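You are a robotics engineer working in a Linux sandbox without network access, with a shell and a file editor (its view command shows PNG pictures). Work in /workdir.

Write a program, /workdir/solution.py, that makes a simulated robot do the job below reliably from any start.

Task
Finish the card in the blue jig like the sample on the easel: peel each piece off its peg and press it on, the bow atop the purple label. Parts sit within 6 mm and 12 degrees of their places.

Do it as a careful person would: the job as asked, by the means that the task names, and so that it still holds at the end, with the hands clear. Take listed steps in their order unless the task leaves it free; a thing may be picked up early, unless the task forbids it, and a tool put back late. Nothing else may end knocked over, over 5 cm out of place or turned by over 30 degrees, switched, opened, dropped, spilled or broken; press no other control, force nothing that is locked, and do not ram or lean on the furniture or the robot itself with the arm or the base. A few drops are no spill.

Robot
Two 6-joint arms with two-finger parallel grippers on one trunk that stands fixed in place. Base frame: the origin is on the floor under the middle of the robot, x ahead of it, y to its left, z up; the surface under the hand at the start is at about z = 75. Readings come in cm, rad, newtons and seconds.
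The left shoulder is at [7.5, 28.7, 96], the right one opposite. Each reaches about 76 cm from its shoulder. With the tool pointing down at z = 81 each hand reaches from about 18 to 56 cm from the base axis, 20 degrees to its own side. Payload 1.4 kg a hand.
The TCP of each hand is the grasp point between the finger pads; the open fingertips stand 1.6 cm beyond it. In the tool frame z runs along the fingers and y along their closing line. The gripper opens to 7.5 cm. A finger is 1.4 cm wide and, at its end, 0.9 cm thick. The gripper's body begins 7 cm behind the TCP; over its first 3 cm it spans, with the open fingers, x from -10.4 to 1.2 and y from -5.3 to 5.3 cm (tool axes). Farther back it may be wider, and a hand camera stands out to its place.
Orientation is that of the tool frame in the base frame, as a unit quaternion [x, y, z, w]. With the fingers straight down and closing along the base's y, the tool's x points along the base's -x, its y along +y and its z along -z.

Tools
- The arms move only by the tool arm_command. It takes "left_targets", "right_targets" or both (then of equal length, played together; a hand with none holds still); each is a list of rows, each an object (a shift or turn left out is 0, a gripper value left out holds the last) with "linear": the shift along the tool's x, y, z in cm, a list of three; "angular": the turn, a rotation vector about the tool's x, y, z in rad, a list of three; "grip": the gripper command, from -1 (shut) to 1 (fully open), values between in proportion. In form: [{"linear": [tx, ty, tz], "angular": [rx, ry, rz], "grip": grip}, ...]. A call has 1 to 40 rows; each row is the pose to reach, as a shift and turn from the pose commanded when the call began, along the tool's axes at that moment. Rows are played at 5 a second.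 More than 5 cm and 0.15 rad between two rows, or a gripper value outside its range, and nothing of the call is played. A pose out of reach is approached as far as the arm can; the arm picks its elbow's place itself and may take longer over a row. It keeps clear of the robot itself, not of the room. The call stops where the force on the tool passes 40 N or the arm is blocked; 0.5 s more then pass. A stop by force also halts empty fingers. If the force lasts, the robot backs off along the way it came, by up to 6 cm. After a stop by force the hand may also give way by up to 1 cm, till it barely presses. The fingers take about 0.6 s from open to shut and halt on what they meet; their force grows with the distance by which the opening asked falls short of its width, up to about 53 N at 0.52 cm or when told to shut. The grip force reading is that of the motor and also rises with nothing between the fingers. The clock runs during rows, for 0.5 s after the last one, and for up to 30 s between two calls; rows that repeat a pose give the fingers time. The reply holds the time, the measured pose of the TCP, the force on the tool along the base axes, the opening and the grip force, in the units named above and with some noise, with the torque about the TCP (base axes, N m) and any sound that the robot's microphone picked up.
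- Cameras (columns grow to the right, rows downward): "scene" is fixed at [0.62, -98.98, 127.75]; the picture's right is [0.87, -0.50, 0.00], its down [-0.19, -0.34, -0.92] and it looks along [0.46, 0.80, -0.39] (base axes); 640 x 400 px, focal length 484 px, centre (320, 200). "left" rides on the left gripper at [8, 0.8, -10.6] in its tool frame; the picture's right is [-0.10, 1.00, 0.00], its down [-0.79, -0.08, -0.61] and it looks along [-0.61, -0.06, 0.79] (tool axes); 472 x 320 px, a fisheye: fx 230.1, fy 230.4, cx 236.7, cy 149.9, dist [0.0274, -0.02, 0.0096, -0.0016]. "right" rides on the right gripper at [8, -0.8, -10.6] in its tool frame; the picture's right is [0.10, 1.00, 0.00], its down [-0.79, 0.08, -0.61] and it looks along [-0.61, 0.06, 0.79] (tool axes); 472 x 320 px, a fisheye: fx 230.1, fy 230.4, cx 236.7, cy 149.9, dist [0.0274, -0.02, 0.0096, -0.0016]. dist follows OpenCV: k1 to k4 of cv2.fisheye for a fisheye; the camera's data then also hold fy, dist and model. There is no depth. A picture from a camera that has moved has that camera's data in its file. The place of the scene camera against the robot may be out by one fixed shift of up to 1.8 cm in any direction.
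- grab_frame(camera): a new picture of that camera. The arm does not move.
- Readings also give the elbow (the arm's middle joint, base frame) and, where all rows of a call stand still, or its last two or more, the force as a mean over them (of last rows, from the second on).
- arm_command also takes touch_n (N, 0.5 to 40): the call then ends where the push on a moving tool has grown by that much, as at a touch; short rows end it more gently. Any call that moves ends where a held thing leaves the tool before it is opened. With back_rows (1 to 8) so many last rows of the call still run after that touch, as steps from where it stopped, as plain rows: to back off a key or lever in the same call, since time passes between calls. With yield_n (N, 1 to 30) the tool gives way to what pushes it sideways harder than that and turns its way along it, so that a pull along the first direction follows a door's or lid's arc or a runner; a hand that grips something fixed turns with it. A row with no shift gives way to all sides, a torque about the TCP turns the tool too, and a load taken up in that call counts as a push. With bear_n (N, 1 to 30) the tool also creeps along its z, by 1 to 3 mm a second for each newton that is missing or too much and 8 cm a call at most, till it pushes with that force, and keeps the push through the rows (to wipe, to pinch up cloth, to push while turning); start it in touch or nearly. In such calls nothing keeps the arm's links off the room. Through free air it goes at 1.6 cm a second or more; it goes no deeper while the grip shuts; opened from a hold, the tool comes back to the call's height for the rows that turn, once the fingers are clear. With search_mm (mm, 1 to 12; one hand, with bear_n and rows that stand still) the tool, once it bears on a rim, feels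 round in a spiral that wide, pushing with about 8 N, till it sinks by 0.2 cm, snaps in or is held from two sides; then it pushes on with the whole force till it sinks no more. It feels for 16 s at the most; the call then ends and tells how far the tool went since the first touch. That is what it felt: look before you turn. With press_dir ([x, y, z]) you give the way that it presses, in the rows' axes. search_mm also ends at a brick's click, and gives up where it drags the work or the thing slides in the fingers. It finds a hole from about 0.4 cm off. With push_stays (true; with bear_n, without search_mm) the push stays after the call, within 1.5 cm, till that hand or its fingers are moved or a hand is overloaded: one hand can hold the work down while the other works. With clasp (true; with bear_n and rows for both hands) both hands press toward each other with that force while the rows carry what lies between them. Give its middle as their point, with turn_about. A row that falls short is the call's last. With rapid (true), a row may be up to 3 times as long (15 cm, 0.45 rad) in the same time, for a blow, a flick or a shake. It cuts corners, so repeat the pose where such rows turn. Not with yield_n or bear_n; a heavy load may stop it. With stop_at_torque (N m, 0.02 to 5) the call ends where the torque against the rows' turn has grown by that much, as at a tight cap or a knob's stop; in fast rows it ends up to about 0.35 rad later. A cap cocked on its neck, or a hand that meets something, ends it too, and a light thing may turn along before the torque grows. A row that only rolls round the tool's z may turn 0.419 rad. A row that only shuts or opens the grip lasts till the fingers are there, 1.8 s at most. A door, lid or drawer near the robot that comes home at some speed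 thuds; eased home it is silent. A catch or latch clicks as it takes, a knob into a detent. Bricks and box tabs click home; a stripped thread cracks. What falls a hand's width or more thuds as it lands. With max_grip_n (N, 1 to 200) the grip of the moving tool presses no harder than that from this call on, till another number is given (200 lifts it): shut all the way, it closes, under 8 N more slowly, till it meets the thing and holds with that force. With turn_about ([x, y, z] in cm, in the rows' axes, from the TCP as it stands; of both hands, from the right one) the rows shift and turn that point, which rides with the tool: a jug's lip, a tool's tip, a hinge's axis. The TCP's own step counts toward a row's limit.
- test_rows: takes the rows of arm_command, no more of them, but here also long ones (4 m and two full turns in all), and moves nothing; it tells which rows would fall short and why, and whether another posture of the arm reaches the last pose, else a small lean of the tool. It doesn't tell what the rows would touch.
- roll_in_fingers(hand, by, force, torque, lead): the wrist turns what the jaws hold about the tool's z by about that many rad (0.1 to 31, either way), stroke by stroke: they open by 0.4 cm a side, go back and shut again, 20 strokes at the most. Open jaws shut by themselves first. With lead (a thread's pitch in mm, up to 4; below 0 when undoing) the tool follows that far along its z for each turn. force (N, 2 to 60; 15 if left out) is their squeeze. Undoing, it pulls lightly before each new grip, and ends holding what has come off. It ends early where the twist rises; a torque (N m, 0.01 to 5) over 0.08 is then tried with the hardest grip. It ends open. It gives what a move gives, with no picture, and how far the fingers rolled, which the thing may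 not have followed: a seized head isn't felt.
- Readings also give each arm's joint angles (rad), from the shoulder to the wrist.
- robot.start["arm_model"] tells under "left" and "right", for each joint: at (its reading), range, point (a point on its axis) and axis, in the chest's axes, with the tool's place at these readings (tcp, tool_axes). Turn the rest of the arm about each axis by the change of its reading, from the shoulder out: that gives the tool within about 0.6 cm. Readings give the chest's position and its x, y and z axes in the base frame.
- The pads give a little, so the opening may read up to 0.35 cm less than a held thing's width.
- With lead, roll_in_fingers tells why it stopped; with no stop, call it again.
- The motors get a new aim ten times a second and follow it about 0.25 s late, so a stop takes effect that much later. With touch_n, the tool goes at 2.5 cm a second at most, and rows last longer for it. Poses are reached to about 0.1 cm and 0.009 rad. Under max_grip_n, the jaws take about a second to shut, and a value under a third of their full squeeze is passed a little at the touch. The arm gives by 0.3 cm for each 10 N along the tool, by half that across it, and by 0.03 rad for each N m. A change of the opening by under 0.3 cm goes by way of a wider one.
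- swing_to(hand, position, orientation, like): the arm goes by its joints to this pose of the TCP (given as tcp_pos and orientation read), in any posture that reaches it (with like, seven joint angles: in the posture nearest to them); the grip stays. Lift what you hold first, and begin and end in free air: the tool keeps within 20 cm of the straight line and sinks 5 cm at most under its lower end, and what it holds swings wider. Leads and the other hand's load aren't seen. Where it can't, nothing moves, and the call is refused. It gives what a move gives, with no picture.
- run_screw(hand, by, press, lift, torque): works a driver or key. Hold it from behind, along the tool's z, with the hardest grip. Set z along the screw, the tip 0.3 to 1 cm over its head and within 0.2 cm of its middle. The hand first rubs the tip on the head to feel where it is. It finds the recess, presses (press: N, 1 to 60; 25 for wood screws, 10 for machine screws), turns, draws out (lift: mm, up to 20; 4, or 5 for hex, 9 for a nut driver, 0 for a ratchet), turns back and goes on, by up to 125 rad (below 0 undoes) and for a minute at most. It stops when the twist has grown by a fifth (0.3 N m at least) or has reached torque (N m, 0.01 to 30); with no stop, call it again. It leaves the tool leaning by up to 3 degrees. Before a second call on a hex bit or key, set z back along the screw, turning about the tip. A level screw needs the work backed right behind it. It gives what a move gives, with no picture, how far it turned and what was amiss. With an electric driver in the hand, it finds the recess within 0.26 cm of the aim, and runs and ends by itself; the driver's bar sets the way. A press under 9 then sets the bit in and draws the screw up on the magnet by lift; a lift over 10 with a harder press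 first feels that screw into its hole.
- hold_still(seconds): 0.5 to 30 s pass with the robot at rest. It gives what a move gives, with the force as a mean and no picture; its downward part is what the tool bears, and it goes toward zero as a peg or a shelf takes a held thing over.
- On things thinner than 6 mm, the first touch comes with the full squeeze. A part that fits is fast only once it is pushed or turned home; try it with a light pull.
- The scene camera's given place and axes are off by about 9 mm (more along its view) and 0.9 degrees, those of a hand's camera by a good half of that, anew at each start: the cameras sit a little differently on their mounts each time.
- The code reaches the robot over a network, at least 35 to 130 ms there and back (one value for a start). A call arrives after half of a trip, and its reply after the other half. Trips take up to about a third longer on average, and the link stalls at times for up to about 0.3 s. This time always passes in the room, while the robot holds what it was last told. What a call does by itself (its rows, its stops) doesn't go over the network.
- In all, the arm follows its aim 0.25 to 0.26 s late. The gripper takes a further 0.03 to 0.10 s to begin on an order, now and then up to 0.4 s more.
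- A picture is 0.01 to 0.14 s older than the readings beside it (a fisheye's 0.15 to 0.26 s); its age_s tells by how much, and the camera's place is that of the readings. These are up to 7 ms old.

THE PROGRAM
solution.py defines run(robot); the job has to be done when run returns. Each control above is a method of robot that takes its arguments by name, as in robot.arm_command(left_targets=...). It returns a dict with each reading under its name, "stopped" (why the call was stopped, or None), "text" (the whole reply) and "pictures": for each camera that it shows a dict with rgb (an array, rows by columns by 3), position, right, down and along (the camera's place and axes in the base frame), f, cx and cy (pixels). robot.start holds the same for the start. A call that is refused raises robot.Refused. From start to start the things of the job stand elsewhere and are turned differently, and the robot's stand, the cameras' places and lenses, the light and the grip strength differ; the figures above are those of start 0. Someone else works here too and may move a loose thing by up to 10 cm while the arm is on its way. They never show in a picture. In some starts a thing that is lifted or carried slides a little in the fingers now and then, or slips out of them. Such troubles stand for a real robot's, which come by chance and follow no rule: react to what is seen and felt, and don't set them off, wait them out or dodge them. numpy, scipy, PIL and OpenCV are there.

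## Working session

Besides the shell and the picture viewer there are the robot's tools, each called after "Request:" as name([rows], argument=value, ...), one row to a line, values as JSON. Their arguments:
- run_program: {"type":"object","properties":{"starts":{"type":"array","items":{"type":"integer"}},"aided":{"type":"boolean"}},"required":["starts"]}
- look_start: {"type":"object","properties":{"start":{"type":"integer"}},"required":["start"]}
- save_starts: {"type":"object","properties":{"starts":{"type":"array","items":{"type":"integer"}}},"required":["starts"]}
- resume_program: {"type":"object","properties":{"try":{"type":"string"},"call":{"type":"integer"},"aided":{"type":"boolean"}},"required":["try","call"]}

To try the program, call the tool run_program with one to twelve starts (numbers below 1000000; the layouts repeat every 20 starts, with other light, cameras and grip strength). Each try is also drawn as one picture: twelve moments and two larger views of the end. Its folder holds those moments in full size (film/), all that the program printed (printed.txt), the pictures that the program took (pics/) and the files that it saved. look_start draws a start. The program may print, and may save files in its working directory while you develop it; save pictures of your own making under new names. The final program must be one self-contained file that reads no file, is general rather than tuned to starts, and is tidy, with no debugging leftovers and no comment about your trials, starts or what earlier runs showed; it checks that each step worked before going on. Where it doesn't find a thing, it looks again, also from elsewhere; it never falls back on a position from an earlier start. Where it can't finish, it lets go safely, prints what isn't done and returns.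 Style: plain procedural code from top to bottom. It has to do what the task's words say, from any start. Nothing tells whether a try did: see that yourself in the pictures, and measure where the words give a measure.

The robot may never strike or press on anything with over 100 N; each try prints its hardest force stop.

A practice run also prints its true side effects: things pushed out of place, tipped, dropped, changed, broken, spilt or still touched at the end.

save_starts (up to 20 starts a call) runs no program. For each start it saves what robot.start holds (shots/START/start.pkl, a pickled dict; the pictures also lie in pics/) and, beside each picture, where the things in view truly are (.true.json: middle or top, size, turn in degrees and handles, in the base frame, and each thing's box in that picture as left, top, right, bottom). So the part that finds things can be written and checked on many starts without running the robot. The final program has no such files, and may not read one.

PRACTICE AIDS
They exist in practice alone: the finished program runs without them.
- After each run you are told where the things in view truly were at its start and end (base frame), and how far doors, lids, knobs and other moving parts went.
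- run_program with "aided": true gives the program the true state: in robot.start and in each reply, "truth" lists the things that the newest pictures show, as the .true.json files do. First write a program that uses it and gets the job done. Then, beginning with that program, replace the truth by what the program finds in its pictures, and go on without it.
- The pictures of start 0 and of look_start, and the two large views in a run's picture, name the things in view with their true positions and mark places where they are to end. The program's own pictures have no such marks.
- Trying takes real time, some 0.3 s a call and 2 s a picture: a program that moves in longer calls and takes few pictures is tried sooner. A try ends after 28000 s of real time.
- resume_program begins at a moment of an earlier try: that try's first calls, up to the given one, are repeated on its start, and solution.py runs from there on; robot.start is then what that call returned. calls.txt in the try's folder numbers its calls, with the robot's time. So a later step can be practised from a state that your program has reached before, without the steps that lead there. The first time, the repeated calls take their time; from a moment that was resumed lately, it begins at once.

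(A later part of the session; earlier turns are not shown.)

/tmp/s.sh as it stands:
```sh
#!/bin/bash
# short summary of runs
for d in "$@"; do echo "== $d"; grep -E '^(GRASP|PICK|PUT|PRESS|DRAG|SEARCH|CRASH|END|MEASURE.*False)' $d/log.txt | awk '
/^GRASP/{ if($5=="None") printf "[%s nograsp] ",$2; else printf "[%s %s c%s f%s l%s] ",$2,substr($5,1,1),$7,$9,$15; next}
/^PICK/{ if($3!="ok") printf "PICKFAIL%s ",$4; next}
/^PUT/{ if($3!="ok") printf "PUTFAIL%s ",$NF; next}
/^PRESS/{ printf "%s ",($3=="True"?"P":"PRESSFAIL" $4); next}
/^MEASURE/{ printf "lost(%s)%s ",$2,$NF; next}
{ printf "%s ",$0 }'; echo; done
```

```bash
cd /workdir && cat src/70_plan.py src/80_act.py src/logbot.py
```

```text
# ---------------------------------------------------------------- planning a grasp

def rise(heights, poses, gaps):
    """How far the poses must rise for the fingers to be free at all these gaps."""
    return np.max([-clearance(heights, poses, finger_points(g)).min(-1) for g in gaps], 0).clip(0)


def grasps(piece, at, heights, makeshift=False):
    """The ways to grip a piece at a pose; with makeshift, also the poorer ones that a tight spot may call for."""
    frames, widths, costs = grips_of(piece["name"], piece["outline"], makeshift)
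    leans = np.radians(np.arange(-24, 33, 4)) if makeshift else LEANS
    index, lean, along, spare = (a.ravel() for a in np.meshgrid(np.arange(len(frames)), leans,
                                                                [1, 0] if at[2, 2] < 0.995 else [1], [1.3, 0.7]))
    frames, width = at @ frames[index], widths[index]
    slope = np.arcsin(frames[:, 2, 1])
    R = spin(np.arctan2(-frames[:, 0, 1], frames[:, 1, 1])) @ turn(np.outer(slope * along, [1, 0, 0])) @ pointing_down(0, lean)
    corner = 0.45 * np.clip(lean / 0.35, -1, 1)
    underside = frames[:, :3, 3] - piece["face"] * at[:3, 2]
    sink = np.where(width < 1.5, -0.22, -0.05) if piece["name"] == "bow" else np.full(len(width), 0.2)
    poses = pose(R, underside - corner[:, None] * R[:, :, 0] - sink[:, None] * UP)
    skewed = width / 2 * np.abs(np.sin(slope)) * (1 - along)
    poses[:, 2, 3] -= skewed
    opening = np.minimum(width + spare, FULL_GAP)
    lift = rise(heights, poses, [opening, width])
    poses[:, 2, 3] += lift
    bite = 0.4 + sink.clip(0) - np.maximum(0, lift - 0.2 * np.abs(np.sin(lean)))
    cost = costs[index] + 3 * np.abs(lean) + 14 * lean ** 2 + 1.0 * (spare < 1) + 12 * np.maximum(0, 0.4 - bite)
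    cost += 3 * skewed + 2 * np.abs(slope)
    ways = {"pose": poses, "width": width, "opening": opening, "grounded": lift > 0.15, "cost": cost}
    return {key: values[bite > 0.24] for key, values in ways.items()}


def releases(w, hand, held, width, places, heights):
    """For each hold (the piece in the tool's axes) and each place: the tool's pose, the fall left, and the cost."""
    poses = places @ inv(held)[:, None]
    width = np.broadcast_to(width[:, None], poses.shape[:2])
    fall = rise(heights, poses, [width, width + 0.7])
    poses[..., 2, 3] += fall
    return poses, fall, effort(w, hand, poses) + 4 * fall + 20 * np.maximum(0, fall - 0.6)


def goals(piece):
    return piece["goal"] @ flat(0, 0, 0, np.radians(np.arange(0, 360, 20 if piece["name"] == "moon" else 360)))


def waiting_places(w, piece, heights):
    """Free, level places beside the card where a piece can be gripped anew, and the cost of going on from each."""
    points = lattice(np.arange(9, 42.0), np.arange(-9, 19.0)).reshape(-1, 3)
    points = points[np.argsort(np.linalg.norm(carry(w["station"], points)[:, :2] - [36, 0], axis=1))]
    places = flat(points[:, :1], points[:, 1:2], 0, np.radians(np.arange(0, 360, 30)))
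    rim = along_rim(piece["outline"], 0.6)
    rim *= 1 + 0.7 / np.linalg.norm(rim, axis=1)[:, None]
    around = height_at(heights, carry(places, np.concatenate([0.3 * rim, 0.7 * rim, rim])))
    places[..., 2, 3] = around.max(-1) + piece["face"]
    free, chosen = (np.ptp(around, axis=-1) < 0.05) & (around.max(-1) < 0.7), []
    for i in np.flatnonzero(free.sum(1) > 3):
        if len(chosen) < 14 and all(np.linalg.norm(points[i] - points[j]) > 3.5 for j in chosen):
            chosen.append(i)
    places = places[chosen][free[chosen]]
    level = flat(0, 0, piece["face"])
    ways = grasps(piece, level, np.zeros(MAP_SHAPE))
    held, onward = inv(ways["pose"]) @ level, 14 + 0.1 * places[:, 0, 3]
    for hand in HANDS:
        cost = ways["cost"] + releases(w, hand, held, ways["width"], goals(piece), heights)[2].min(1)
        order = [i for i in np.argsort(cost) if cost[i] < 12 and ways["opening"][i] > ways["width"][i] + 1][:30]
        if order and len(places):
            poses = places @ inv(held[order])[:, None]
            cramped = rise(heights, poses, [ways[key][order, None] + np.zeros(len(places)) for key in ("opening", "width")])
            onward = np.minimum(onward, (cost[order, None] + effort(w, hand, poses) + 20 * cramped).min(0))
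    for earlier in piece["waits"]:
        miss = difference(places, earlier)
        onward += 3 + 10 * ((np.linalg.norm(miss[:, 3:], axis=1) < 3) & (np.abs(miss[:, 2]) < 0.4))
    return places, onward


def best_delivery(w, piece, options, heights, ready):
    """Among options (hand, holds, widths, costs), the cheapest way to the goal or else to a waiting place."""
    best = {"cost": np.inf}
    for final in (True, False) if ready else (False,):
        if best["cost"] < 7:
            break
        places, onward = (goals(piece), 0) if final else waiting_places(w, piece, heights)
        for hand, held, width, cost in options:
            order = np.argsort(cost)[:5000 // max(1, len(places))]
            order = order[cost[order] < np.inf]
            if len(order) and len(places):
                poses, fall, total = releases(w, hand, held[order], width[order], places, heights)
                total += cost[order, None] + onward + (0 if final else 4)
                total[fall > (0.75 if final else 1.5)] = np.inf
                i, j = np.unravel_index(total.argmin(), total.shape)
                if total[i, j] < best["cost"]:
                    best = {"cost": total[i, j], "hand": hand, "index": order[i], "place": places[j], "final": final,
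                            "fall": fall[i, j]}
    return best if best["cost"] < np.inf else None


def retrial(piece, hand, poses):
    """A cost for poses like those from which this hand has failed at the piece."""
    cost = np.zeros(len(poses))
    for failed_hand, failed in piece["failed"]:
        angle, distance = np.linalg.norm(difference(poses, failed).reshape(-1, 2, 3), axis=2).T
        cost += (hand == failed_hand) * (2 * ((angle < 0.4) & (distance < 1.5)) + 2 * ((angle < 0.06) & (distance < 0.3)))
    return cost


def choose_grasp(w, piece, ready):
    """The hand and the grasp that bring a piece nearest to its goal, or None."""
    heights = widened(obstacles(w, piece), 0.15)
    for makeshift in (False, True):
        ways, options = grasps(piece, piece["pose"], heights, makeshift), []
        for hand in HANDS if len(ways["cost"]) else []:
            cost = ways["cost"] + effort(w, hand, ways["pose"]) + 0.5 * blindness(w, hand, ways["pose"])
            cost += retrial(piece, hand, ways["pose"])
            options.append((hand, inv(ways["pose"]) @ piece["pose"], ways["width"], cost))
        best = best_delivery(w, piece, options, heights, ready)
        if best and best["cost"] < 11:
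            break
    return best and dict(best, **{key: values[best["index"]] for key, values in ways.items() if key != "cost"})


# ---------------------------------------------------------------- taking, laying and pressing

def lift(w, hand, height, step=0.6):
    return glide(w, hand, above(w, hand, tips(w, hand), height), step)


def back_off(w, hand):
    """Rise clear of the work and open the hand."""
    w["load"].pop(hand, None)
    lift(w, hand, 3.2)
    set_gap(w, hand, FULL_GAP)


def touch_down(w, hand, goal, beyond=0.0):
    """Sink to a pose, or that far beyond it, until the tool bears on something. Gives how far above the pose it rests."""
    for attempt in range(6):
        stopped = glide(w, hand, raised(goal, -0.1 - min(beyond, 0.15 * attempt)), 0.2)
        height, push = tips(w, hand)[2, 3] - goal[2, 3], bearing(w, hand)
        if stopped or height < 0.02 - beyond or push > (3.5 if height < 0.15 else 8):
            break
    return height


def ease_off(w, hand):
    """Take the arm's weight off whatever the tool bears on."""
    for _ in range(3):
        if bearing(w, hand) > 2.5:
            lift(w, hand, 0.03 * bearing(w, hand))


def hover_over(w, hand, piece, grasp):
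    """Come down over a piece in stages, aiming anew at each. Gives the grasp's pose, or None if the piece is not there."""
    goal = grasp["pose"]
    if not travel(w, hand, above(w, hand, goal, 3.2)):
        return None
    set_gap(w, hand, grasp["opening"])
    for height in (1.5, 0.8):
        view = look(w, hand)
        T, shown, match = fit_piece(w, [view], piece, piece["pose"], LEVEL)
        if match[0] > 0.75 and shown[0] > 0.5 and np.linalg.norm(T[:3, 3] - piece["pose"][:3, 3]) < 0.6:
            goal, piece["pose"] = T @ inv(piece["pose"]) @ goal, T
        elif in_sight(w, view["camera"][:3, 3], piece["pose"][:3, 3], 2.5):
            return None
        glide(w, hand, above(w, hand, goal, height), 0.6)
    return goal if settle(w, hand, above(w, hand, goal, 0.7)) else None


def load_points(piece, held):
    return carry(held, piece["outline"] * [[[1]], [[0.5]]] - piece["face"] * UP).reshape(-1, 3)


def in_hand(w, hand, piece, held):
    """The held piece in the tool's axes, as the hand's camera sees it; None if it is gone."""
    view = look(w, hand)
    if not holds(w, hand):
        return None
    T, shown, match = fit_piece(w, [view], piece, view["tips"] @ held, (0.03, 0.03, 0.3, 0.6, 0.6, 0.03), (0.5, 0.25, 0.12))
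    if piece["name"] == "label":
        T = upright([view], piece, T)
    if match[0] > 0.7:
        held = inv(view["tips"]) @ T
    w["load"][hand] = load_points(piece, held)
    return held


def twist_loose(w, hand, piece):
    """Turn a piece that was pressed on to and fro, so that it comes off without the card."""
    start = tips(w, hand)
    for angle in (0.12, -0.12, 0.0):
        glide(w, hand, piece["pose"] @ flat(0, 0, 0, angle) @ inv(piece["pose"]) @ start)
    piece["stuck"] = False


def pick(w, piece, grasp):
    """Grip a piece and lift it. Gives its pose in the tool's axes, or None."""
    hand = grasp["hand"]
    take_turn(w, hand)
    goal = hover_over(w, hand, piece, grasp)
    if goal is not None and touch_down(w, hand, goal, 0.5 * grasp["grounded"]) < 0.3:
        ease_off(w, hand)
        if not set_gap(w, hand, 0, GRIP_N) and 0.5 * grasp["width"] < gap(w, hand) < grasp["width"] + 0.5:
            held = inv(tips(w, hand)) @ piece["pose"]
            w["load"][hand] = load_points(piece, held)
            if piece["stuck"]:
                twist_loose(w, hand, piece)
            lift(w, hand, 2.2, 0.4)
            held = in_hand(w, hand, piece, held)
            if held is not None:
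                return held
        elif gap(w, hand) > 0.6:
            set_gap(w, hand, gap(w, hand) + 0.8)
    piece["failed"].append((hand, grasp["pose"]))
    piece["setbacks"] += 1
    back_off(w, hand)
    return None


def put_down(w, hand, piece, held, way):
    """Carry the piece to a place, set it down there and let go. False if it could not be brought there."""
    place = raised(way["place"], way["fall"])
    if not travel(w, hand, above(w, hand, place @ inv(held), 2.0)):
        return False
    for height in (1.0, 0.55):
        held = in_hand(w, hand, piece, held)
        if held is None:
            return False
        glide(w, hand, above(w, hand, place @ inv(held), height), 0.5)
    if not settle(w, hand, above(w, hand, place @ inv(held), 0.5)):
        return False
    touch_down(w, hand, raised(place @ inv(held), 0.12))
    ease_off(w, hand)
    set_gap(w, hand, gap(w, hand) + 0.8)
    piece["pose"] = raised(tips(w, hand) @ held, -way["fall"])
    piece["waits"] += [place] * (not way["final"])
    return True


def move_piece(w, piece, ready):
    """Take a piece to its goal if it is ready for it and in reach, or else to a waiting place."""
    grasp = choose_grasp(w, piece, ready)
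    if grasp is None or (grasp["cost"] > 16 and not piece["hemmed"]):
        piece["hemmed"] = True
        piece["setbacks"] += 2
        return
    held, hand = pick(w, piece, grasp), grasp["hand"]
    if held is None:
        return
    origin = piece["pose"]
    piece.update(pose=None, hemmed=False, failed=[])
    redraw(w)
    heights = widened(obstacles(w), 0.15)
    option = (hand, held[None], np.array([gap(w, hand) + 0.1]), np.zeros(1))
    ways = [best_delivery(w, piece, [option], heights, ready), {"place": origin, "fall": 0.0, "final": False}]
    if not any(way and holds(w, hand) and put_down(w, hand, piece, held, way) for way in ways) and holds(w, hand):
        touch_down(w, hand, raised(tips(w, hand), 0.3 - headroom(w, tips(w, hand), hand)))
        set_gap(w, hand, gap(w, hand) + 0.8)
    if piece["pose"] is None:
        T = tips(w, hand) @ held
        piece["pose"] = flat(T[0, 3], T[1, 3], height_at(heights, T[:3, 3]) + piece["face"], heading(T))
    back_off(w, hand)
    redraw(w)


def misplacement(piece):
    """How far a piece is from its goal: cm and degrees."""
    miss = difference(piece["pose"], piece["goal"])
    return np.linalg.norm(miss[3:]), np.degrees(np.linalg.norm(miss[:2 if piece["name"] == "moon" else 3]))


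def press(w, piece):
    """Press a piece on with the shut fingertips. True if they bore on it."""
    yaw, lean = (a.ravel() for a in np.meshgrid(np.radians(np.arange(0, 360, 15)), LEANS[1:-1]))
    R, top = pointing_down(yaw, lean), piece["pose"][:3, 3] + (piece["thick"] - piece["face"]) * UP
    poses = pose(R, top - 0.6 * np.clip(lean / 0.2, -1, 1)[:, None] * R[:, :, 0])
    costs = {hand: 6 * np.abs(lean) + 20 * rise(widened(w["fixed"], 0.15), poses, [0.1]) + effort(w, hand, poses)
             + retrial(piece, hand, poses) + 2 * (hand not in w["at_work"]) for hand in HANDS}
    hand = min(HANDS, key=lambda hand: costs[hand].min())
    goal, bore = poses[costs[hand].argmin()], False
    if costs[hand].min() > 20:
        return False
    take_turn(w, hand)
    if travel(w, hand, above(w, hand, goal, 2.5)):
        look(w, hand)
        set_gap(w, hand, 0.1, 10)
        glide(w, hand, above(w, hand, goal, 1.0), 0.6)
        if settle(w, hand, above(w, hand, goal, 0.6)) and touch_down(w, hand, goal, 0.5) < 0.35:
            piece["stuck"] = True
            stopped = command(w, hand, [{}] * 20, bear_n=PRESS_N, press_dir=(tips(w, hand)[:3, :3].T @ -UP).tolist())
            bore = not stopped and bearing(w, hand) > 8 and is_at(w, hand, goal, 0.8, 0.2)
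        back_off(w, hand)
    piece["failed"] += [(hand, goal)] * (not bore)
    return bore


def overlap(piece, at, margin, other):
    """The corners of the area that the other piece shares with the piece, laid at a pose and widened by a margin."""
    rim = carry(at, piece["outline"])[:, None, :2] + oval(0, 0, margin, margin)
    outline = carry(other["pose"], other["outline"])[:, :2]
    area, corners = cv2.intersectConvexConvex(cv2.convexHull(np.float32(rim).reshape(-1, 2)), np.float32(outline))
    return corners[:, 0] if area > 0.1 else None


def lies_on(upper, lower):
    shared = overlap(lower, lower["pose"], 0.0, upper)
    if shared is None:
        return False
    tops = [T[2, 3] - (shared.mean(0) - T[:2, 3]) @ T[:2, 2] / T[2, 2] for T in (upper["pose"], lower["pose"])]
    return tops[0] > tops[1] + 0.15


def next_piece(w):
    """The piece to work on, and whether its goal is ready for it."""
    pieces = w["pieces"]
    loose = [p for p in pieces.values() if not p["pressed"] and p["pose"] is not None and p["tries"] < TRIES]
    due = [p for p in loose if all(pieces[name]["pressed"] for name in p["base"])]
    if not due:
        return None, False
    piece = min(due, key=lambda p: p["setbacks"] // 2)
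    for step in range(len(loose)):
        others = [p for p in loose if p is not piece]
        on_goal = [p for p in others if overlap(piece, piece["goal"], 1.2, p) is not None and misplacement(piece)[0] > 0.5]
        beside = [p for p in others if overlap(piece, piece["pose"], 3.0, p) is not None and not p["hemmed"]]
        blocking = [p for p in others if lies_on(p, piece)] + on_goal * (step == 0) + beside * piece["hemmed"]
        if not blocking:
            break
        piece = blocking[0]
    return piece, any(p is piece for p in due) and not on_goal


def lay_pieces(w):
    """Bring the pieces to their places and press them on, as long as there is one to work on."""
    vain_searches = 0
    while True:
        if any(piece["pose"] is None for piece in w["pieces"].values()) and vain_searches < 2:
            vain_searches += not search(w)
        piece, ready = next_piece(w)
        if piece is None:
            return
        piece["tries"] += 1
        if measure(w, piece):
            distance, angle = misplacement(piece)
            slack = 1 if piece["tries"] < 6 else 1.4
            if ready and distance < 0.3 * slack and angle < 6 * slack:
                piece["pressed"] = press(w, piece)
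            else:
                move_piece(w, piece, ready)


def check_card(w):
    """Look the pressed pieces over again; those out of place are to be done anew. True if all are in place."""
    views = []
    for _ in range(2):
        views += filter(None, [look_at(w, np.array([0, 0.5, 1.2]), 21, views)])
    for piece in w["pieces"].values():
        if piece["pressed"] and views:
            T, shown, match = fit_piece(w, views, piece, piece["pose"], LEVEL)
            piece["pose"] = upright(views, piece, T)
            distance, angle = misplacement(piece)
            piece["pressed"] = distance < 0.5 and angle < 10 and all(w["pieces"][name]["pressed"] for name in piece["base"])
            if match.max() < 0.6:
                lose(piece)
    return all(piece["pressed"] for piece in w["pieces"].values())


def finish_card(w):
    """Lay the pieces, and go once more over those that the fingers have since worked beside."""
    for _ in range(4):
        lay_pieces(w)
        if check_card(w):
            for name in ("bat", "banner", "pumpkin"):
                press(w, w["pieces"][name])
            if check_card(w):
                return


def run(robot):
    w = new_world(robot)
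    if find_station(w):
        draw_maps(w)
        find_easel(w)
        finish_card(w)
        for hand in sorted(w["at_work"]):
            park(w, hand)
    left = [name for name, piece in w["pieces"].items() if not piece["pressed"]]
    print("Not done: " + ", ".join(left) if left else "All six pieces are pressed on in their places.")

import pickle, sys, time, functools, traceback
NAMES={'moon':'moon sticker','label':'round label sticker','pumpkin':'pumpkin sticker','bat':'bat sticker','banner':'banner sticker','bow':'ribbon bow','easel':'sample easel'}
np.set_printoptions(precision=2,suppress=True,linewidth=220)
def say(*a):
    with open('log.txt','a') as f: print(*a,file=f)
def show(T):
    if T is None: return 'None'
    return '(%.2f %.2f %.2f y%.0f t%.0f)'%(*T[:3,3],np.degrees(heading(T)),np.degrees(np.arccos(min(1,abs(T[2,2])))))
class LogBot:
    def __init__(s,robot):
        s.r=robot; s.truth={}; s.n=0; s.upd(robot.start); s.w=None
    def upd(s,r):
        for t in r.get('truth') or []: s.truth[t['name']]=t
    def true(s,n):
        t=s.truth.get(NAMES[n]); c=s.truth.get('bare black card')
        if not t or not c: return ''
        p=np.array(t['centre'])-c['centre']
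        return 'true(%.1f %.1f %.1f y%.0f t%.0f)'%(-p[1],p[0],t['centre'][2]-75,(t['yaw']+270)%360-180,t['tilt'])
    def __getattr__(s,k): return getattr(s.r,k)
    def grab_frame(s,**k):
        r=s.r.grab_frame(**k); s.n+=1; s.upd(r); return r
    def hold_still(s,**k):
        r=s.r.hold_still(**k); s.n+=1; return r
    def arm_command(s,**k):
        r=s.r.arm_command(**k); s.n+=1; s.upd(r); h='left' if 'left_targets' in k else 'right'; rows=k[h+'_targets']
        extra=[l for l in r['text'].split('\n') if l and not l.startswith(('left_','right_','t:','chest','left joints','right joints','truth','head pan','stops so'))]
        q=np.array(r[h+'_joint angles']); T=true_tips(s.w,h,q)[0] if s.w else np.eye(4)
        say('    #%d'%s.n,h[0],'n%d'%len(rows),np.array(rows[-1].get('linear',[])),*['%s=%s'%(a[:5],b) for a,b in k.items() if 'targets' not in a and 'dir' not in a],'->',show(T),'F',np.round(r.get(h+'_mean force',r[h+'_contact_force'])).astype(int),'gap',r[h+'_finger_gap'],r[h+'_gripper_force'],(r['stopped'] or '')[:40],str(extra)[:200] if extra else '')
        return r
def wrap(name,before=None,after=None):
    f=globals()[name]
    def g(*a,**k):
        if before: before(*a,**k)
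        r=f(*a,**k)
        if after: after(r,*a,**k)
        return r
    globals()[name]=g
VIEWS=[]
def _view(v,w,*a):
    v['n']=w['robot'].n
    say('   look #%d'%v['n'],v['hand'][0],'agree %d/%d'%(v['agree'],v['enough']),show(v['tips']),'rest',w['fit'][v['hand']]['rest']*[57,57,57,1,1,1])
    VIEWS.append({k:(x.astype(np.uint8) if k=='free' else x) for k,x in v.items() if k not in('image','maps')})
_new=new_world
def new_world(robot):
    global WORLD
    bot=LogBot(robot); WORLD=w=_new(bot); bot.w=w; return w
wrap('look',None,_view)
wrap('find_station',None,lambda r,w:say('STATION',show(w['station']),r and [v['agree'] for v in r]))
wrap('find_easel',None,lambda r,w:say('EASEL',show(w['easel']),w['robot'].true('easel')))
wrap('search',lambda w:say('SEARCH',[n for n,p in w['pieces'].items() if p['pose'] is None]),lambda r,w:[say('  found',n,show(p['pose']),w['robot'].true(n)) for n,p in w['pieces'].items() if not p['pressed']])
wrap('measure',None,lambda r,w,p:say('MEASURE',p['name'],'try',p['tries'],r,show(p['pose']),w['robot'].true(p['name']),'miss %.2f %.0f'%misplacement(p) if r else '','#%d'%w['robot'].n))
wrap('choose_grasp',None,lambda g,w,p,ready:say('GRASP',p['name'],'ready',ready,g and '%s cost %.1f final %d fall %.2f w %.1f/%.1f lean %d %s'%(g['hand'],g['cost'],g['final'],g['fall'],g['width'],g['opening'],np.degrees(np.arcsin(-g['pose'][2,0])),show(g['pose']))))
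wrap('hover_over',None,lambda r,w,h,p,g:say('  hover',show(r),show(p['pose']),w['robot'].true(p['name'])))
wrap('touch_down',None,lambda r,*a:say('  touch %.2f'%r))
wrap('in_hand',None,lambda r,w,h,p,held:say('  held',show(held),'->',show(r),'gap',gap(w,h),'at',show(None if r is None else tips(w,h)@r),w['robot'].true(p['name'])))
wrap('pick',None,lambda r,w,p,g:say('PICK',p['name'],'ok' if r is not None else 'FAILED','#%d'%w['robot'].n))
wrap('put_down',lambda w,h,p,held,way:say('  put to',show(way['place']),'fall %.2f'%way['fall']),lambda r,w,h,p,*a:say('PUT',p['name'],'ok' if r else 'FAILED',show(p['pose']),'#%d'%w['robot'].n))
wrap('press',None,lambda r,w,p:say('PRESS',p['name'],r,'#%d'%w['robot'].n))
wrap('travel',None,lambda r,w,h,g:r or say('  TRAVEL FAILED',h,show(g)))
wrap('check_card',None,lambda r,w:[say('CHECK',n,p['pressed'],show(p['pose']),w['robot'].true(n)) for n,p in w['pieces'].items()])
_fit=fit_piece
def fit_piece(w,views,piece,prior,spread,*a):
    r=_fit(w,views,piece,prior,spread,*a)
    if spread[0]<0.1 and len(views)==1: say('   fit',piece['name'],show(r[0]),r[1],r[2])
    return r
_run=run
def run(robot):
    t0=time.time()
    try: _run(robot)
    except BaseException: say('CRASH',traceback.format_exc()); raise
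    finally:
        w=WORLD; say('END calls',w['robot'].n,'t',w['reading']['t'],'real %.0f'%(time.time()-t0))
        pickle.dump(dict(views=VIEWS,**{k:w[k] for k in ('station','mount','fit','easel')},start={k:v for k,v in robot.start.items() if k!='pictures'}),open('views.pkl','wb'))
```

Request:
run_program(starts=[2,9,15,16,18,11], aided=true)

```text
start 2: the program ran to its end; ended at 818 s after 429 calls; force stops 0; side effects: none; picture: runs/037_start2/film.png
truly, at the start (base frame, cm): moon sticker middle [44.8, 19.1, 76.0], turned -88.0 degrees; round label sticker middle [27.9, -3.0, 75.7], turned -57.0 degrees; pumpkin sticker middle [37.4, -1.1, 75.8], turned 16.0 degrees; bat sticker middle [30.5, 16.1, 75.7], turned -144.0 degrees; banner sticker middle [28.0, -9.6, 75.2], turned -170.0 degrees; ribbon bow middle [29.7, 10.5, 76.0], turned 22.0 degrees; bare black card middle [36.5, 26.0, 75.7], turned -90.0 degrees; glue stick cap middle [55.0, 24.5, 82.8], turned 90.0 degrees; sample easel middle [42.4, 41.5, 82.5], turned -91.0 degrees; glue stick middle [55.0, 24.5, 79.0], turned 90.0 degrees; punch lever middle [62.8, 6.5, 80.4], turned to -0.0 degrees (shut 0.0, open 17.0); circle punch middle [63.0, 6.5, 77.3], turned 90.0 degrees; purple card strip middle [67.0, 15.5, 75.0], turned 93.0 degrees
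truly, at the end (base frame, cm): moon sticker middle [39.7, 25.9, 76.0], turned -7.0 degrees; round label sticker middle [39.3, 25.3, 76.4], turned -89.0 degrees; pumpkin sticker middle [33.3, 28.5, 76.0], turned -91.0 degrees; bat sticker middle [34.4, 23.9, 76.0], turned -92.0 degrees; banner sticker middle [31.6, 23.8, 76.0], turned -90.0 degrees; ribbon bow middle [40.3, 25.4, 77.0], turned -97.0 degrees; sample easel middle [42.4, 41.5, 82.5], turned -91.0 degrees; bare black card middle [36.5, 26.0, 75.7], turned -90.0 degrees; glue stick cap middle [55.0, 24.5, 82.8], turned 90.0 degrees; glue stick middle [55.0, 24.5, 79.0], turned 90.0 degrees; tablet middle [66.5, -22.4, 75.8], turned 90.0 degrees; bare acrylic block middle [69.9, -42.1, 75.9], turned 130.0 degrees
truly, parts that move: punch lever turns from 0 (shut) to 17 (open) degrees: -0 at the start, -0 to -0 on the way, -0 at the end; press crank turns from 0 (shut) to 1440 (open) degrees: 0 at the start, 0 to 0 on the way, 0 at the end; steel roller turns from -10 (shut) to 1100 (open) degrees: 0 at the start, 0 to 0 on the way, 0 at the end; tablet power key slides from 0 (shut) to 2 (open) mm: -0 at the start, -0 to -0 on the way, -0 at the end
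All six pieces are pressed on in their places.

start 9: the program ran to its end; ended at 923 s after 492 calls; force stops 0; side effects: none; picture: runs/037_start9/film.png
truly, at the start (base frame, cm): moon sticker middle [35.5, -3.3, 77.8], turned -90.0 degrees; round label sticker middle [42.2, -2.5, 75.2], turned -149.0 degrees; pumpkin sticker middle [43.5, -24.3, 75.2], turned -137.0 degrees; bat sticker middle [24.7, -20.6, 75.8], turned 133.0 degrees; banner sticker middle [24.2, -15.3, 75.8], turned -4.0 degrees; ribbon bow middle [42.7, -11.0, 75.4], turned 38.0 degrees; bare black card middle [31.5, 11.0, 75.7], turned -90.0 degrees; glue stick cap middle [50.0, 9.5, 82.8], turned 90.0 degrees; glue stick middle [50.0, 9.5, 79.0], turned 90.0 degrees; sample easel middle [42.6, 28.1, 82.5], turned -106.0 degrees; punch lever middle [57.8, -8.5, 80.4], turned to -0.0 degrees (shut 0.0, open 17.0); circle punch middle [58.0, -8.5, 77.3], turned 90.0 degrees; purple card strip middle [62.0, 0.5, 75.0], turned 93.0 degrees
truly, at the end (base frame, cm): moon sticker middle [34.7, 10.7, 76.0], turned -90.0 degrees; round label sticker middle [34.4, 10.5, 76.4], turned -89.0 degrees; pumpkin sticker middle [28.5, 13.6, 76.0], turned -90.0 degrees; bat sticker middle [29.5, 9.0, 76.0], turned -90.0 degrees; banner sticker middle [26.6, 8.9, 76.0], turned -90.0 degrees; ribbon bow middle [35.2, 10.4, 77.0], turned -91.0 degrees; sample easel middle [42.6, 28.1, 82.5], turned -106.0 degrees; bare black card middle [31.5, 11.0, 75.7], turned -90.0 degrees; glue stick cap middle [50.0, 9.5, 82.8], turned 90.0 degrees; tablet middle [61.5, -37.4, 75.8], turned 90.0 degrees; tablet power key middle [58.0, -23.7, 75.8], slid to -0.0 (shut 0.0, open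 0.2); glue stick middle [50.0, 9.5, 79.0], turned 90.0 degrees; punch lever middle [57.8, -8.5, 80.4], turned to -0.0 degrees (shut 0.0, open 17.0); circle punch middle [58.0, -8.5, 77.3], turned 90.0 degrees
truly, parts that move: punch lever turns from 0 (shut) to 17 (open) degrees: -0 at the start, -0 to -0 on the way, -0 at the end; press crank turns from 0 (shut) to 1440 (open) degrees: 0 at the start, 0 to 0 on the way, 0 at the end; steel roller turns from -10 (shut) to 1100 (open) degrees: 0 at the start, 0 to 0 on the way, 0 at the end; tablet power key slides from 0 (shut) to 2 (open) mm: -0 at the start, -0 to -0 on the way, -0 at the end
All six pieces are pressed on in their places.

start 15: the program ran to its end; ended at 1054 s after 534 calls; force stops 0; side effects: none; picture: runs/037_start15/film.png
truly, at the start (base frame, cm): moon sticker middle [58.7, -14.1, 75.2], turned 18.0 degrees; round label sticker middle [58.9, -6.5, 75.2], turned 114.0 degrees; pumpkin sticker middle [47.8, -19.9, 75.2], turned 90.0 degrees; bat sticker middle [37.8, 7.2, 75.2], turned 0.0 degrees; banner sticker middle [37.1, -17.3, 75.5], turned -114.0 degrees; ribbon bow middle [36.9, -6.2, 75.4], turned 131.0 degrees; bare black card middle [46.5, 16.0, 75.7], turned -90.0 degrees; sample easel middle [51.8, 32.2, 82.5], turned -83.0 degrees; glue stick cap middle [65.0, 14.5, 82.8], turned 90.0 degrees; glue stick middle [65.0, 14.5, 79.0], turned 90.0 degrees
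truly, at the end (base frame, cm): moon sticker middle [49.7, 15.9, 76.0], turned -142.0 degrees; round label sticker middle [49.6, 15.4, 76.4], turned -90.0 degrees; pumpkin sticker middle [43.4, 18.8, 76.0], turned -91.0 degrees; bat sticker middle [44.5, 14.3, 76.0], turned -90.0 degrees; banner sticker middle [41.5, 14.1, 76.0], turned -90.0 degrees; ribbon bow middle [50.2, 15.6, 77.0], turned -92.0 degrees; sample easel middle [51.8, 32.2, 82.5], turned -83.0 degrees; bare black card middle [46.5, 16.1, 75.7], turned -90.0 degrees; glue stick cap middle [65.0, 14.5, 82.8], turned 90.0 degrees
truly, parts that move: punch lever turns from 0 (shut) to 17 (open) degrees: -0 at the start, -0 to -0 on the way, -0 at the end; press crank turns from 0 (shut) to 1440 (open) degrees: 0 at the start, 0 to 0 on the way, 0 at the end; tablet power key slides from 0 (shut) to 2 (open) mm: -0 at the start, -0 to -0 on the way, -0 at the end; steel roller turns from -10 (shut) to 1100 (open) degrees: 0 at the start, 0 to 0 on the way, 0 at the end
All six pieces are pressed on in their places.

start 16: the program ran to its end; ended at 1088 s after 541 calls; force stops 0; side effects: none; picture: runs/037_start16/film.png
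truly, at the start (base frame, cm): moon sticker middle [60.3, -7.5, 75.2], turned 83.0 degrees; round label sticker middle [42.5, 4.8, 75.8], turned -137.0 degrees; pumpkin sticker middle [53.1, 11.3, 76.0], turned -9.0 degrees; bat sticker middle [38.3, -19.8, 75.2], turned -6.0 degrees; banner sticker middle [53.8, -16.1, 75.8], turned -167.0 degrees; ribbon bow middle [35.6, -6.7, 75.4], turned 70.0 degrees; bare black card middle [46.5, 16.0, 75.7], turned -90.0 degrees; sample easel middle [44.7, 35.7, 82.5], turned -105.0 degrees; glue stick cap middle [65.0, 14.5, 82.8], turned 90.0 degrees; glue stick middle [65.0, 14.5, 79.0], turned 90.0 degrees
truly, at the end (base frame, cm): moon sticker middle [49.8, 15.7, 76.0], turned -104.0 degrees; round label sticker middle [49.4, 15.6, 76.4], turned -88.0 degrees; pumpkin sticker middle [43.2, 18.6, 76.0], turned -92.0 degrees; bat sticker middle [44.5, 14.1, 76.0], turned -90.0 degrees; banner sticker middle [41.8, 14.0, 76.0], turned -89.0 degrees; ribbon bow middle [50.2, 15.5, 77.0], turned -91.0 degrees; sample easel middle [44.7, 35.7, 82.5], turned -105.0 degrees; bare black card middle [46.5, 16.0, 75.7], turned -90.0 degrees; glue stick cap middle [65.0, 14.5, 82.8], turned 90.0 degrees
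truly, parts that move: punch lever turns from 0 (shut) to 17 (open) degrees: -0 at the start, -0 to -0 on the way, -0 at the end; press crank turns from 0 (shut) to 1440 (open) degrees: 0 at the start, 0 to 0 on the way, 0 at the end; tablet power key slides from 0 (shut) to 2 (open) mm: -0 at the start, -0 to -0 on the way, -0 at the end; steel roller turns from -10 (shut) to 1100 (open) degrees: 0 at the start, 0 to 0 on the way, 0 at the end
All six pieces are pressed on in their places.

start 18: the program ran to its end; ended at 1233 s after 623 calls; force stops 0; side effects: none; picture: runs/037_start18/film.png
truly, at the start (base frame, cm): moon sticker middle [48.4, -14.2, 75.2], turned 10.0 degrees; round label sticker middle [28.2, -17.4, 75.6], turned -51.0 degrees; pumpkin sticker middle [30.6, 10.3, 76.0], turned 29.0 degrees; bat sticker middle [46.9, 4.8, 75.2], turned -85.0 degrees; banner sticker middle [37.3, -19.4, 75.2], turned 0.0 degrees; ribbon bow middle [26.0, -7.9, 75.4], turned 135.0 degrees; bare black card middle [36.5, 16.0, 75.7], turned -90.0 degrees; sample easel middle [38.8, 32.8, 82.5], turned -91.0 degrees; glue stick cap middle [55.0, 14.5, 82.8], turned 90.0 degrees; glue stick middle [55.0, 14.5, 79.0], turned 90.0 degrees; punch lever middle [62.8, -3.5, 80.4], turned to -0.0 degrees (shut 0.0, open 17.0); circle punch middle [63.0, -3.5, 77.3], turned 90.0 degrees; purple card strip middle [67.0, 5.5, 75.0], turned 93.0 degrees
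truly, at the end (base frame, cm): moon sticker middle [39.8, 15.7, 76.0], turned 50.0 degrees; round label sticker middle [39.4, 15.5, 76.4], turned -90.0 degrees; pumpkin sticker middle [33.2, 18.7, 76.0], turned -89.0 degrees; bat sticker middle [34.6, 13.9, 76.0], turned -91.0 degrees; banner sticker middle [31.8, 14.0, 76.0], turned -89.0 degrees; ribbon bow middle [40.3, 15.5, 77.0], turned -91.0 degrees; sample easel middle [38.8, 32.8, 82.5], turned -91.0 degrees; bare black card middle [36.4, 16.0, 75.7], turned -90.0 degrees; glue stick cap middle [55.0, 14.5, 82.8], turned 90.0 degrees; glue stick middle [55.0, 14.5, 79.0], turned 90.0 degrees; tablet middle [66.5, -32.4, 75.8], turned 90.0 degrees; tablet power key middle [63.0, -18.6, 75.8], slid to -0.0 (shut 0.0, open 0.2)
truly, parts that move: punch lever turns from 0 (shut) to 17 (open) degrees: -0 at the start, -0 to -0 on the way, -0 at the end; press crank turns from 0 (shut) to 1440 (open) degrees: 0 at the start, 0 to 0 on the way, 0 at the end; tablet power key slides from 0 (shut) to 2 (open) mm: -0 at the start, -0 to -0 on the way, -0 at the end
All six pieces are pressed on in their places.

start 11: the program ran to its end; ended at 1479 s after 780 calls; force stops 3, the hardest at 40 N; side effects: none; picture: runs/037_start11/film.png
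truly, at the start (base frame, cm): moon sticker middle [47.8, 6.4, 75.9], turned 150.0 degrees; round label sticker middle [46.9, -13.5, 75.8], turned 41.0 degrees; pumpkin sticker middle [56.0, -18.1, 75.2], turned 6.0 degrees; bat sticker middle [58.6, -8.7, 75.2], turned -28.0 degrees; banner sticker middle [36.5, -10.2, 75.2], turned 58.0 degrees; ribbon bow middle [46.0, -4.6, 76.0], turned 177.0 degrees; bare black card middle [46.5, 16.0, 75.7], turned -90.0 degrees; sample easel middle [53.8, 35.9, 82.5], turned -73.0 degrees; glue stick cap middle [65.0, 14.5, 82.8], turned 90.0 degrees; glue stick middle [65.0, 14.5, 79.0], turned 90.0 degrees
truly, at the end (base frame, cm): moon sticker middle [49.6, 15.9, 76.0], turned 28.0 degrees; round label sticker middle [49.5, 15.5, 76.4], turned -89.0 degrees; pumpkin sticker middle [43.2, 18.6, 76.0], turned -89.0 degrees; bat sticker middle [44.5, 14.0, 76.0], turned -90.0 degrees; banner sticker middle [41.5, 14.0, 76.0], turned -90.0 degrees; ribbon bow middle [50.1, 15.4, 77.0], turned -88.0 degrees; sample easel middle [53.8, 35.9, 82.5], turned -73.0 degrees; bare black card middle [46.5, 16.0, 75.7], turned -90.0 degrees; glue stick cap middle [65.0, 14.5, 82.8], turned 90.0 degrees
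truly, parts that move: punch lever turns from 0 (shut) to 17 (open) degrees: -0 at the start, -0 to -0 on the way, -0 at the end; press crank turns from 0 (shut) to 1440 (open) degrees: 0 at the start, 0 to 0 on the way, 0 at the end; steel roller turns from -10 (shut) to 1100 (open) degrees: 0 at the start, 0 to 0 on the way, 0 at the end; tablet power key slides from 0 (shut) to 2 (open) mm: -0 at the start, -0 to -0 on the way, -0 at the end
All six pieces are pressed on in their places.
```

```bash
cd /workdir && /tmp/s.sh runs/037_* ; ls runs/037_start11 | head -20; grep -n -i 'force\|stopp' runs/037_start11/log.txt | head
```

```text
== runs/037_start11
SEARCH ['bat', 'banner', 'pumpkin', 'moon', 'label', 'bow'] [bat r c9.3 f1 l29] PICKFAIL#49 lost(bat)#55 [bat l c8.3 f1 l29] PICKFAIL#73 [banner l c2.7 f1 l0] P [pumpkin r c10.9 f0 l9] [pumpkin l c3.5 f1 l9] P [moon l c0.7 f1 l0] P [label r c5.5 f0 l0] [label l c0.8 f1 l0] [label l c0.5 f1 l0] P [bow l c3.9 f1 l9] [bow l c0.4 f1 l0] P [bat l c12.0 f1 l31] P [bow l c4.5 f0 l0] lost(label)#569 SEARCH ['label'] [bow l c10.1 f0 l11] [label l c3.4 f1 l9] PICKFAIL#629 [label l c3.6 f1 l0] P [bow l c0.3 f1 l0] P P P P END calls 780 t 1478.7 real 1335 
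== runs/037_start15
SEARCH ['bat', 'banner', 'pumpkin', 'moon', 'label', 'bow'] [bat l c2.5 f1 l0] P [banner r c9.4 f0 l19] [banner l c0.8 f1 l0] P [pumpkin r c7.6 f0 l0] [pumpkin l c2.3 f1 l0] P [moon r c9.5 f0 l19] [moon l c1.3 f1 l0] P [label r c11.3 f0 l27] [label l c0.8 f1 l0] P [bow l c4.8 f1 l19] P P P P END calls 534 t 1054.0 real 902 
== runs/037_start16
SEARCH ['bat', 'banner', 'pumpkin', 'moon', 'label', 'bow'] lost(bat)#32 [bat r c5.8 f0 l0] [bat l c0.8 f1 l0] P [banner r c6.8 f0 l0] [banner l c1.4 f1 l0] P [pumpkin l c2.8 f1 l0] P [moon r c12.5 f0 l27] [moon l c1.2 f1 l0] P [label l c0.7 f1 l0] P [bow l c1.2 f1 l0] [bow l c1.1 f1 l0] P P P P END calls 541 t 1087.5 real 970 
== runs/037_start18
SEARCH ['bat', 'banner', 'pumpkin', 'moon', 'label', 'bow'] [bat l c2.3 f1 l9] SEARCH ['label'] P SEARCH ['label'] [pumpkin l c1.4 f1 l0] P [banner r c5.6 f1 l9] PICKFAIL#156 lost(banner)#162 [banner r c5.6 f1 l10] P [moon r c6.7 f1 l19] P SEARCH ['label'] [label r c6.0 f0 l0] [label l c0.5 f1 l0] P [bow l c2.6 f1 l9] [bow l c0.1 f1 l0] P [bow l c7.0 f0 l-9] [label l c0.5 f1 l0] P [bow l c0.2 f1 l0] P P P P END calls 623 t 1233.3 real 1065 
== runs/037_start2
SEARCH ['bat', 'banner', 'pumpkin', 'moon', 'label', 'bow'] [bat l c2.8 f1 l9] P [banner l c1.2 f1 l0] P [pumpkin l c3.8 f1 l0] P [moon l c0.5 f1 l0] P [label l c1.8 f1 l0] P [bow l c6.3 f1 l10] [bow l c0.2 f1 l0] P P P P END calls 429 t 817.6 real 747 
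== runs/037_start9
SEARCH ['bat', 'banner', 'pumpkin', 'moon', 'label', 'bow'] [bat r c3.1 f1 l0] P [banner r c1.0 f1 l0] [banner l c0.7 f1 l0] P [pumpkin r c4.0 f1 l9] PUTFAIL#193 [pumpkin l c2.4 f1 l0] P [moon l c1.1 f1 l0] P [label l c0.9 f1 l0] P [bow r c3.7 f1 l0] PUTFAIL#374 [bow r c2.8 f1 l0] P P P P END calls 492 t 922.5 real 787 
calls.txt
film
film.png
log.txt
pics
printed.txt
solution.py
views.pkl
74:    #70 l n3 [ 0.28 -0.01  0.9 ] -> (16.88 13.03 0.26 y-121 t29) F [ 3 -2 -4] gap 4.09 0.1 stopped in row 3 (left hand): the force  ['stopped in row 3 (left hand): the force on the tool passed its limit at 40 N (the readings are from after the stop); the commanded pose is now the measured one']
75:    #71 l n2 [-0.53 -0.11 -0.21] -> (16.75 12.63 -0.27 y-121 t28) F [-6  4 -2] gap 4.09 0.1 stopped in row 2 (left hand): the force  ['stopped in row 2 (left hand): the force on the tool passed its limit at 40 N (the readings are from after the stop); the commanded pose is now the measured one']
77:    #72 l n7 [-1.54 -0.25 -2.79] -> (16.48 12.17 1.95 y-121 t27) F [10 -5 -2] gap 4.09 0.0 stopped in row 7 (left hand): the force  ['stopped in row 7 (left hand): the force on the tool passed its limit at 40 N (the readings are from after the stop); the commanded pose is now the measured one']
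392:    #326 l n3 [-0.1   0.16  0.65] -> (0.24 3.07 1.69 y-34 t3) F [-2  0  1] gap 2.49 0.0 stopped in row 3 (left hand): the held t ['stopped in row 3 (left hand): the held thing left the tool; the commanded pose is now the measured one']
```

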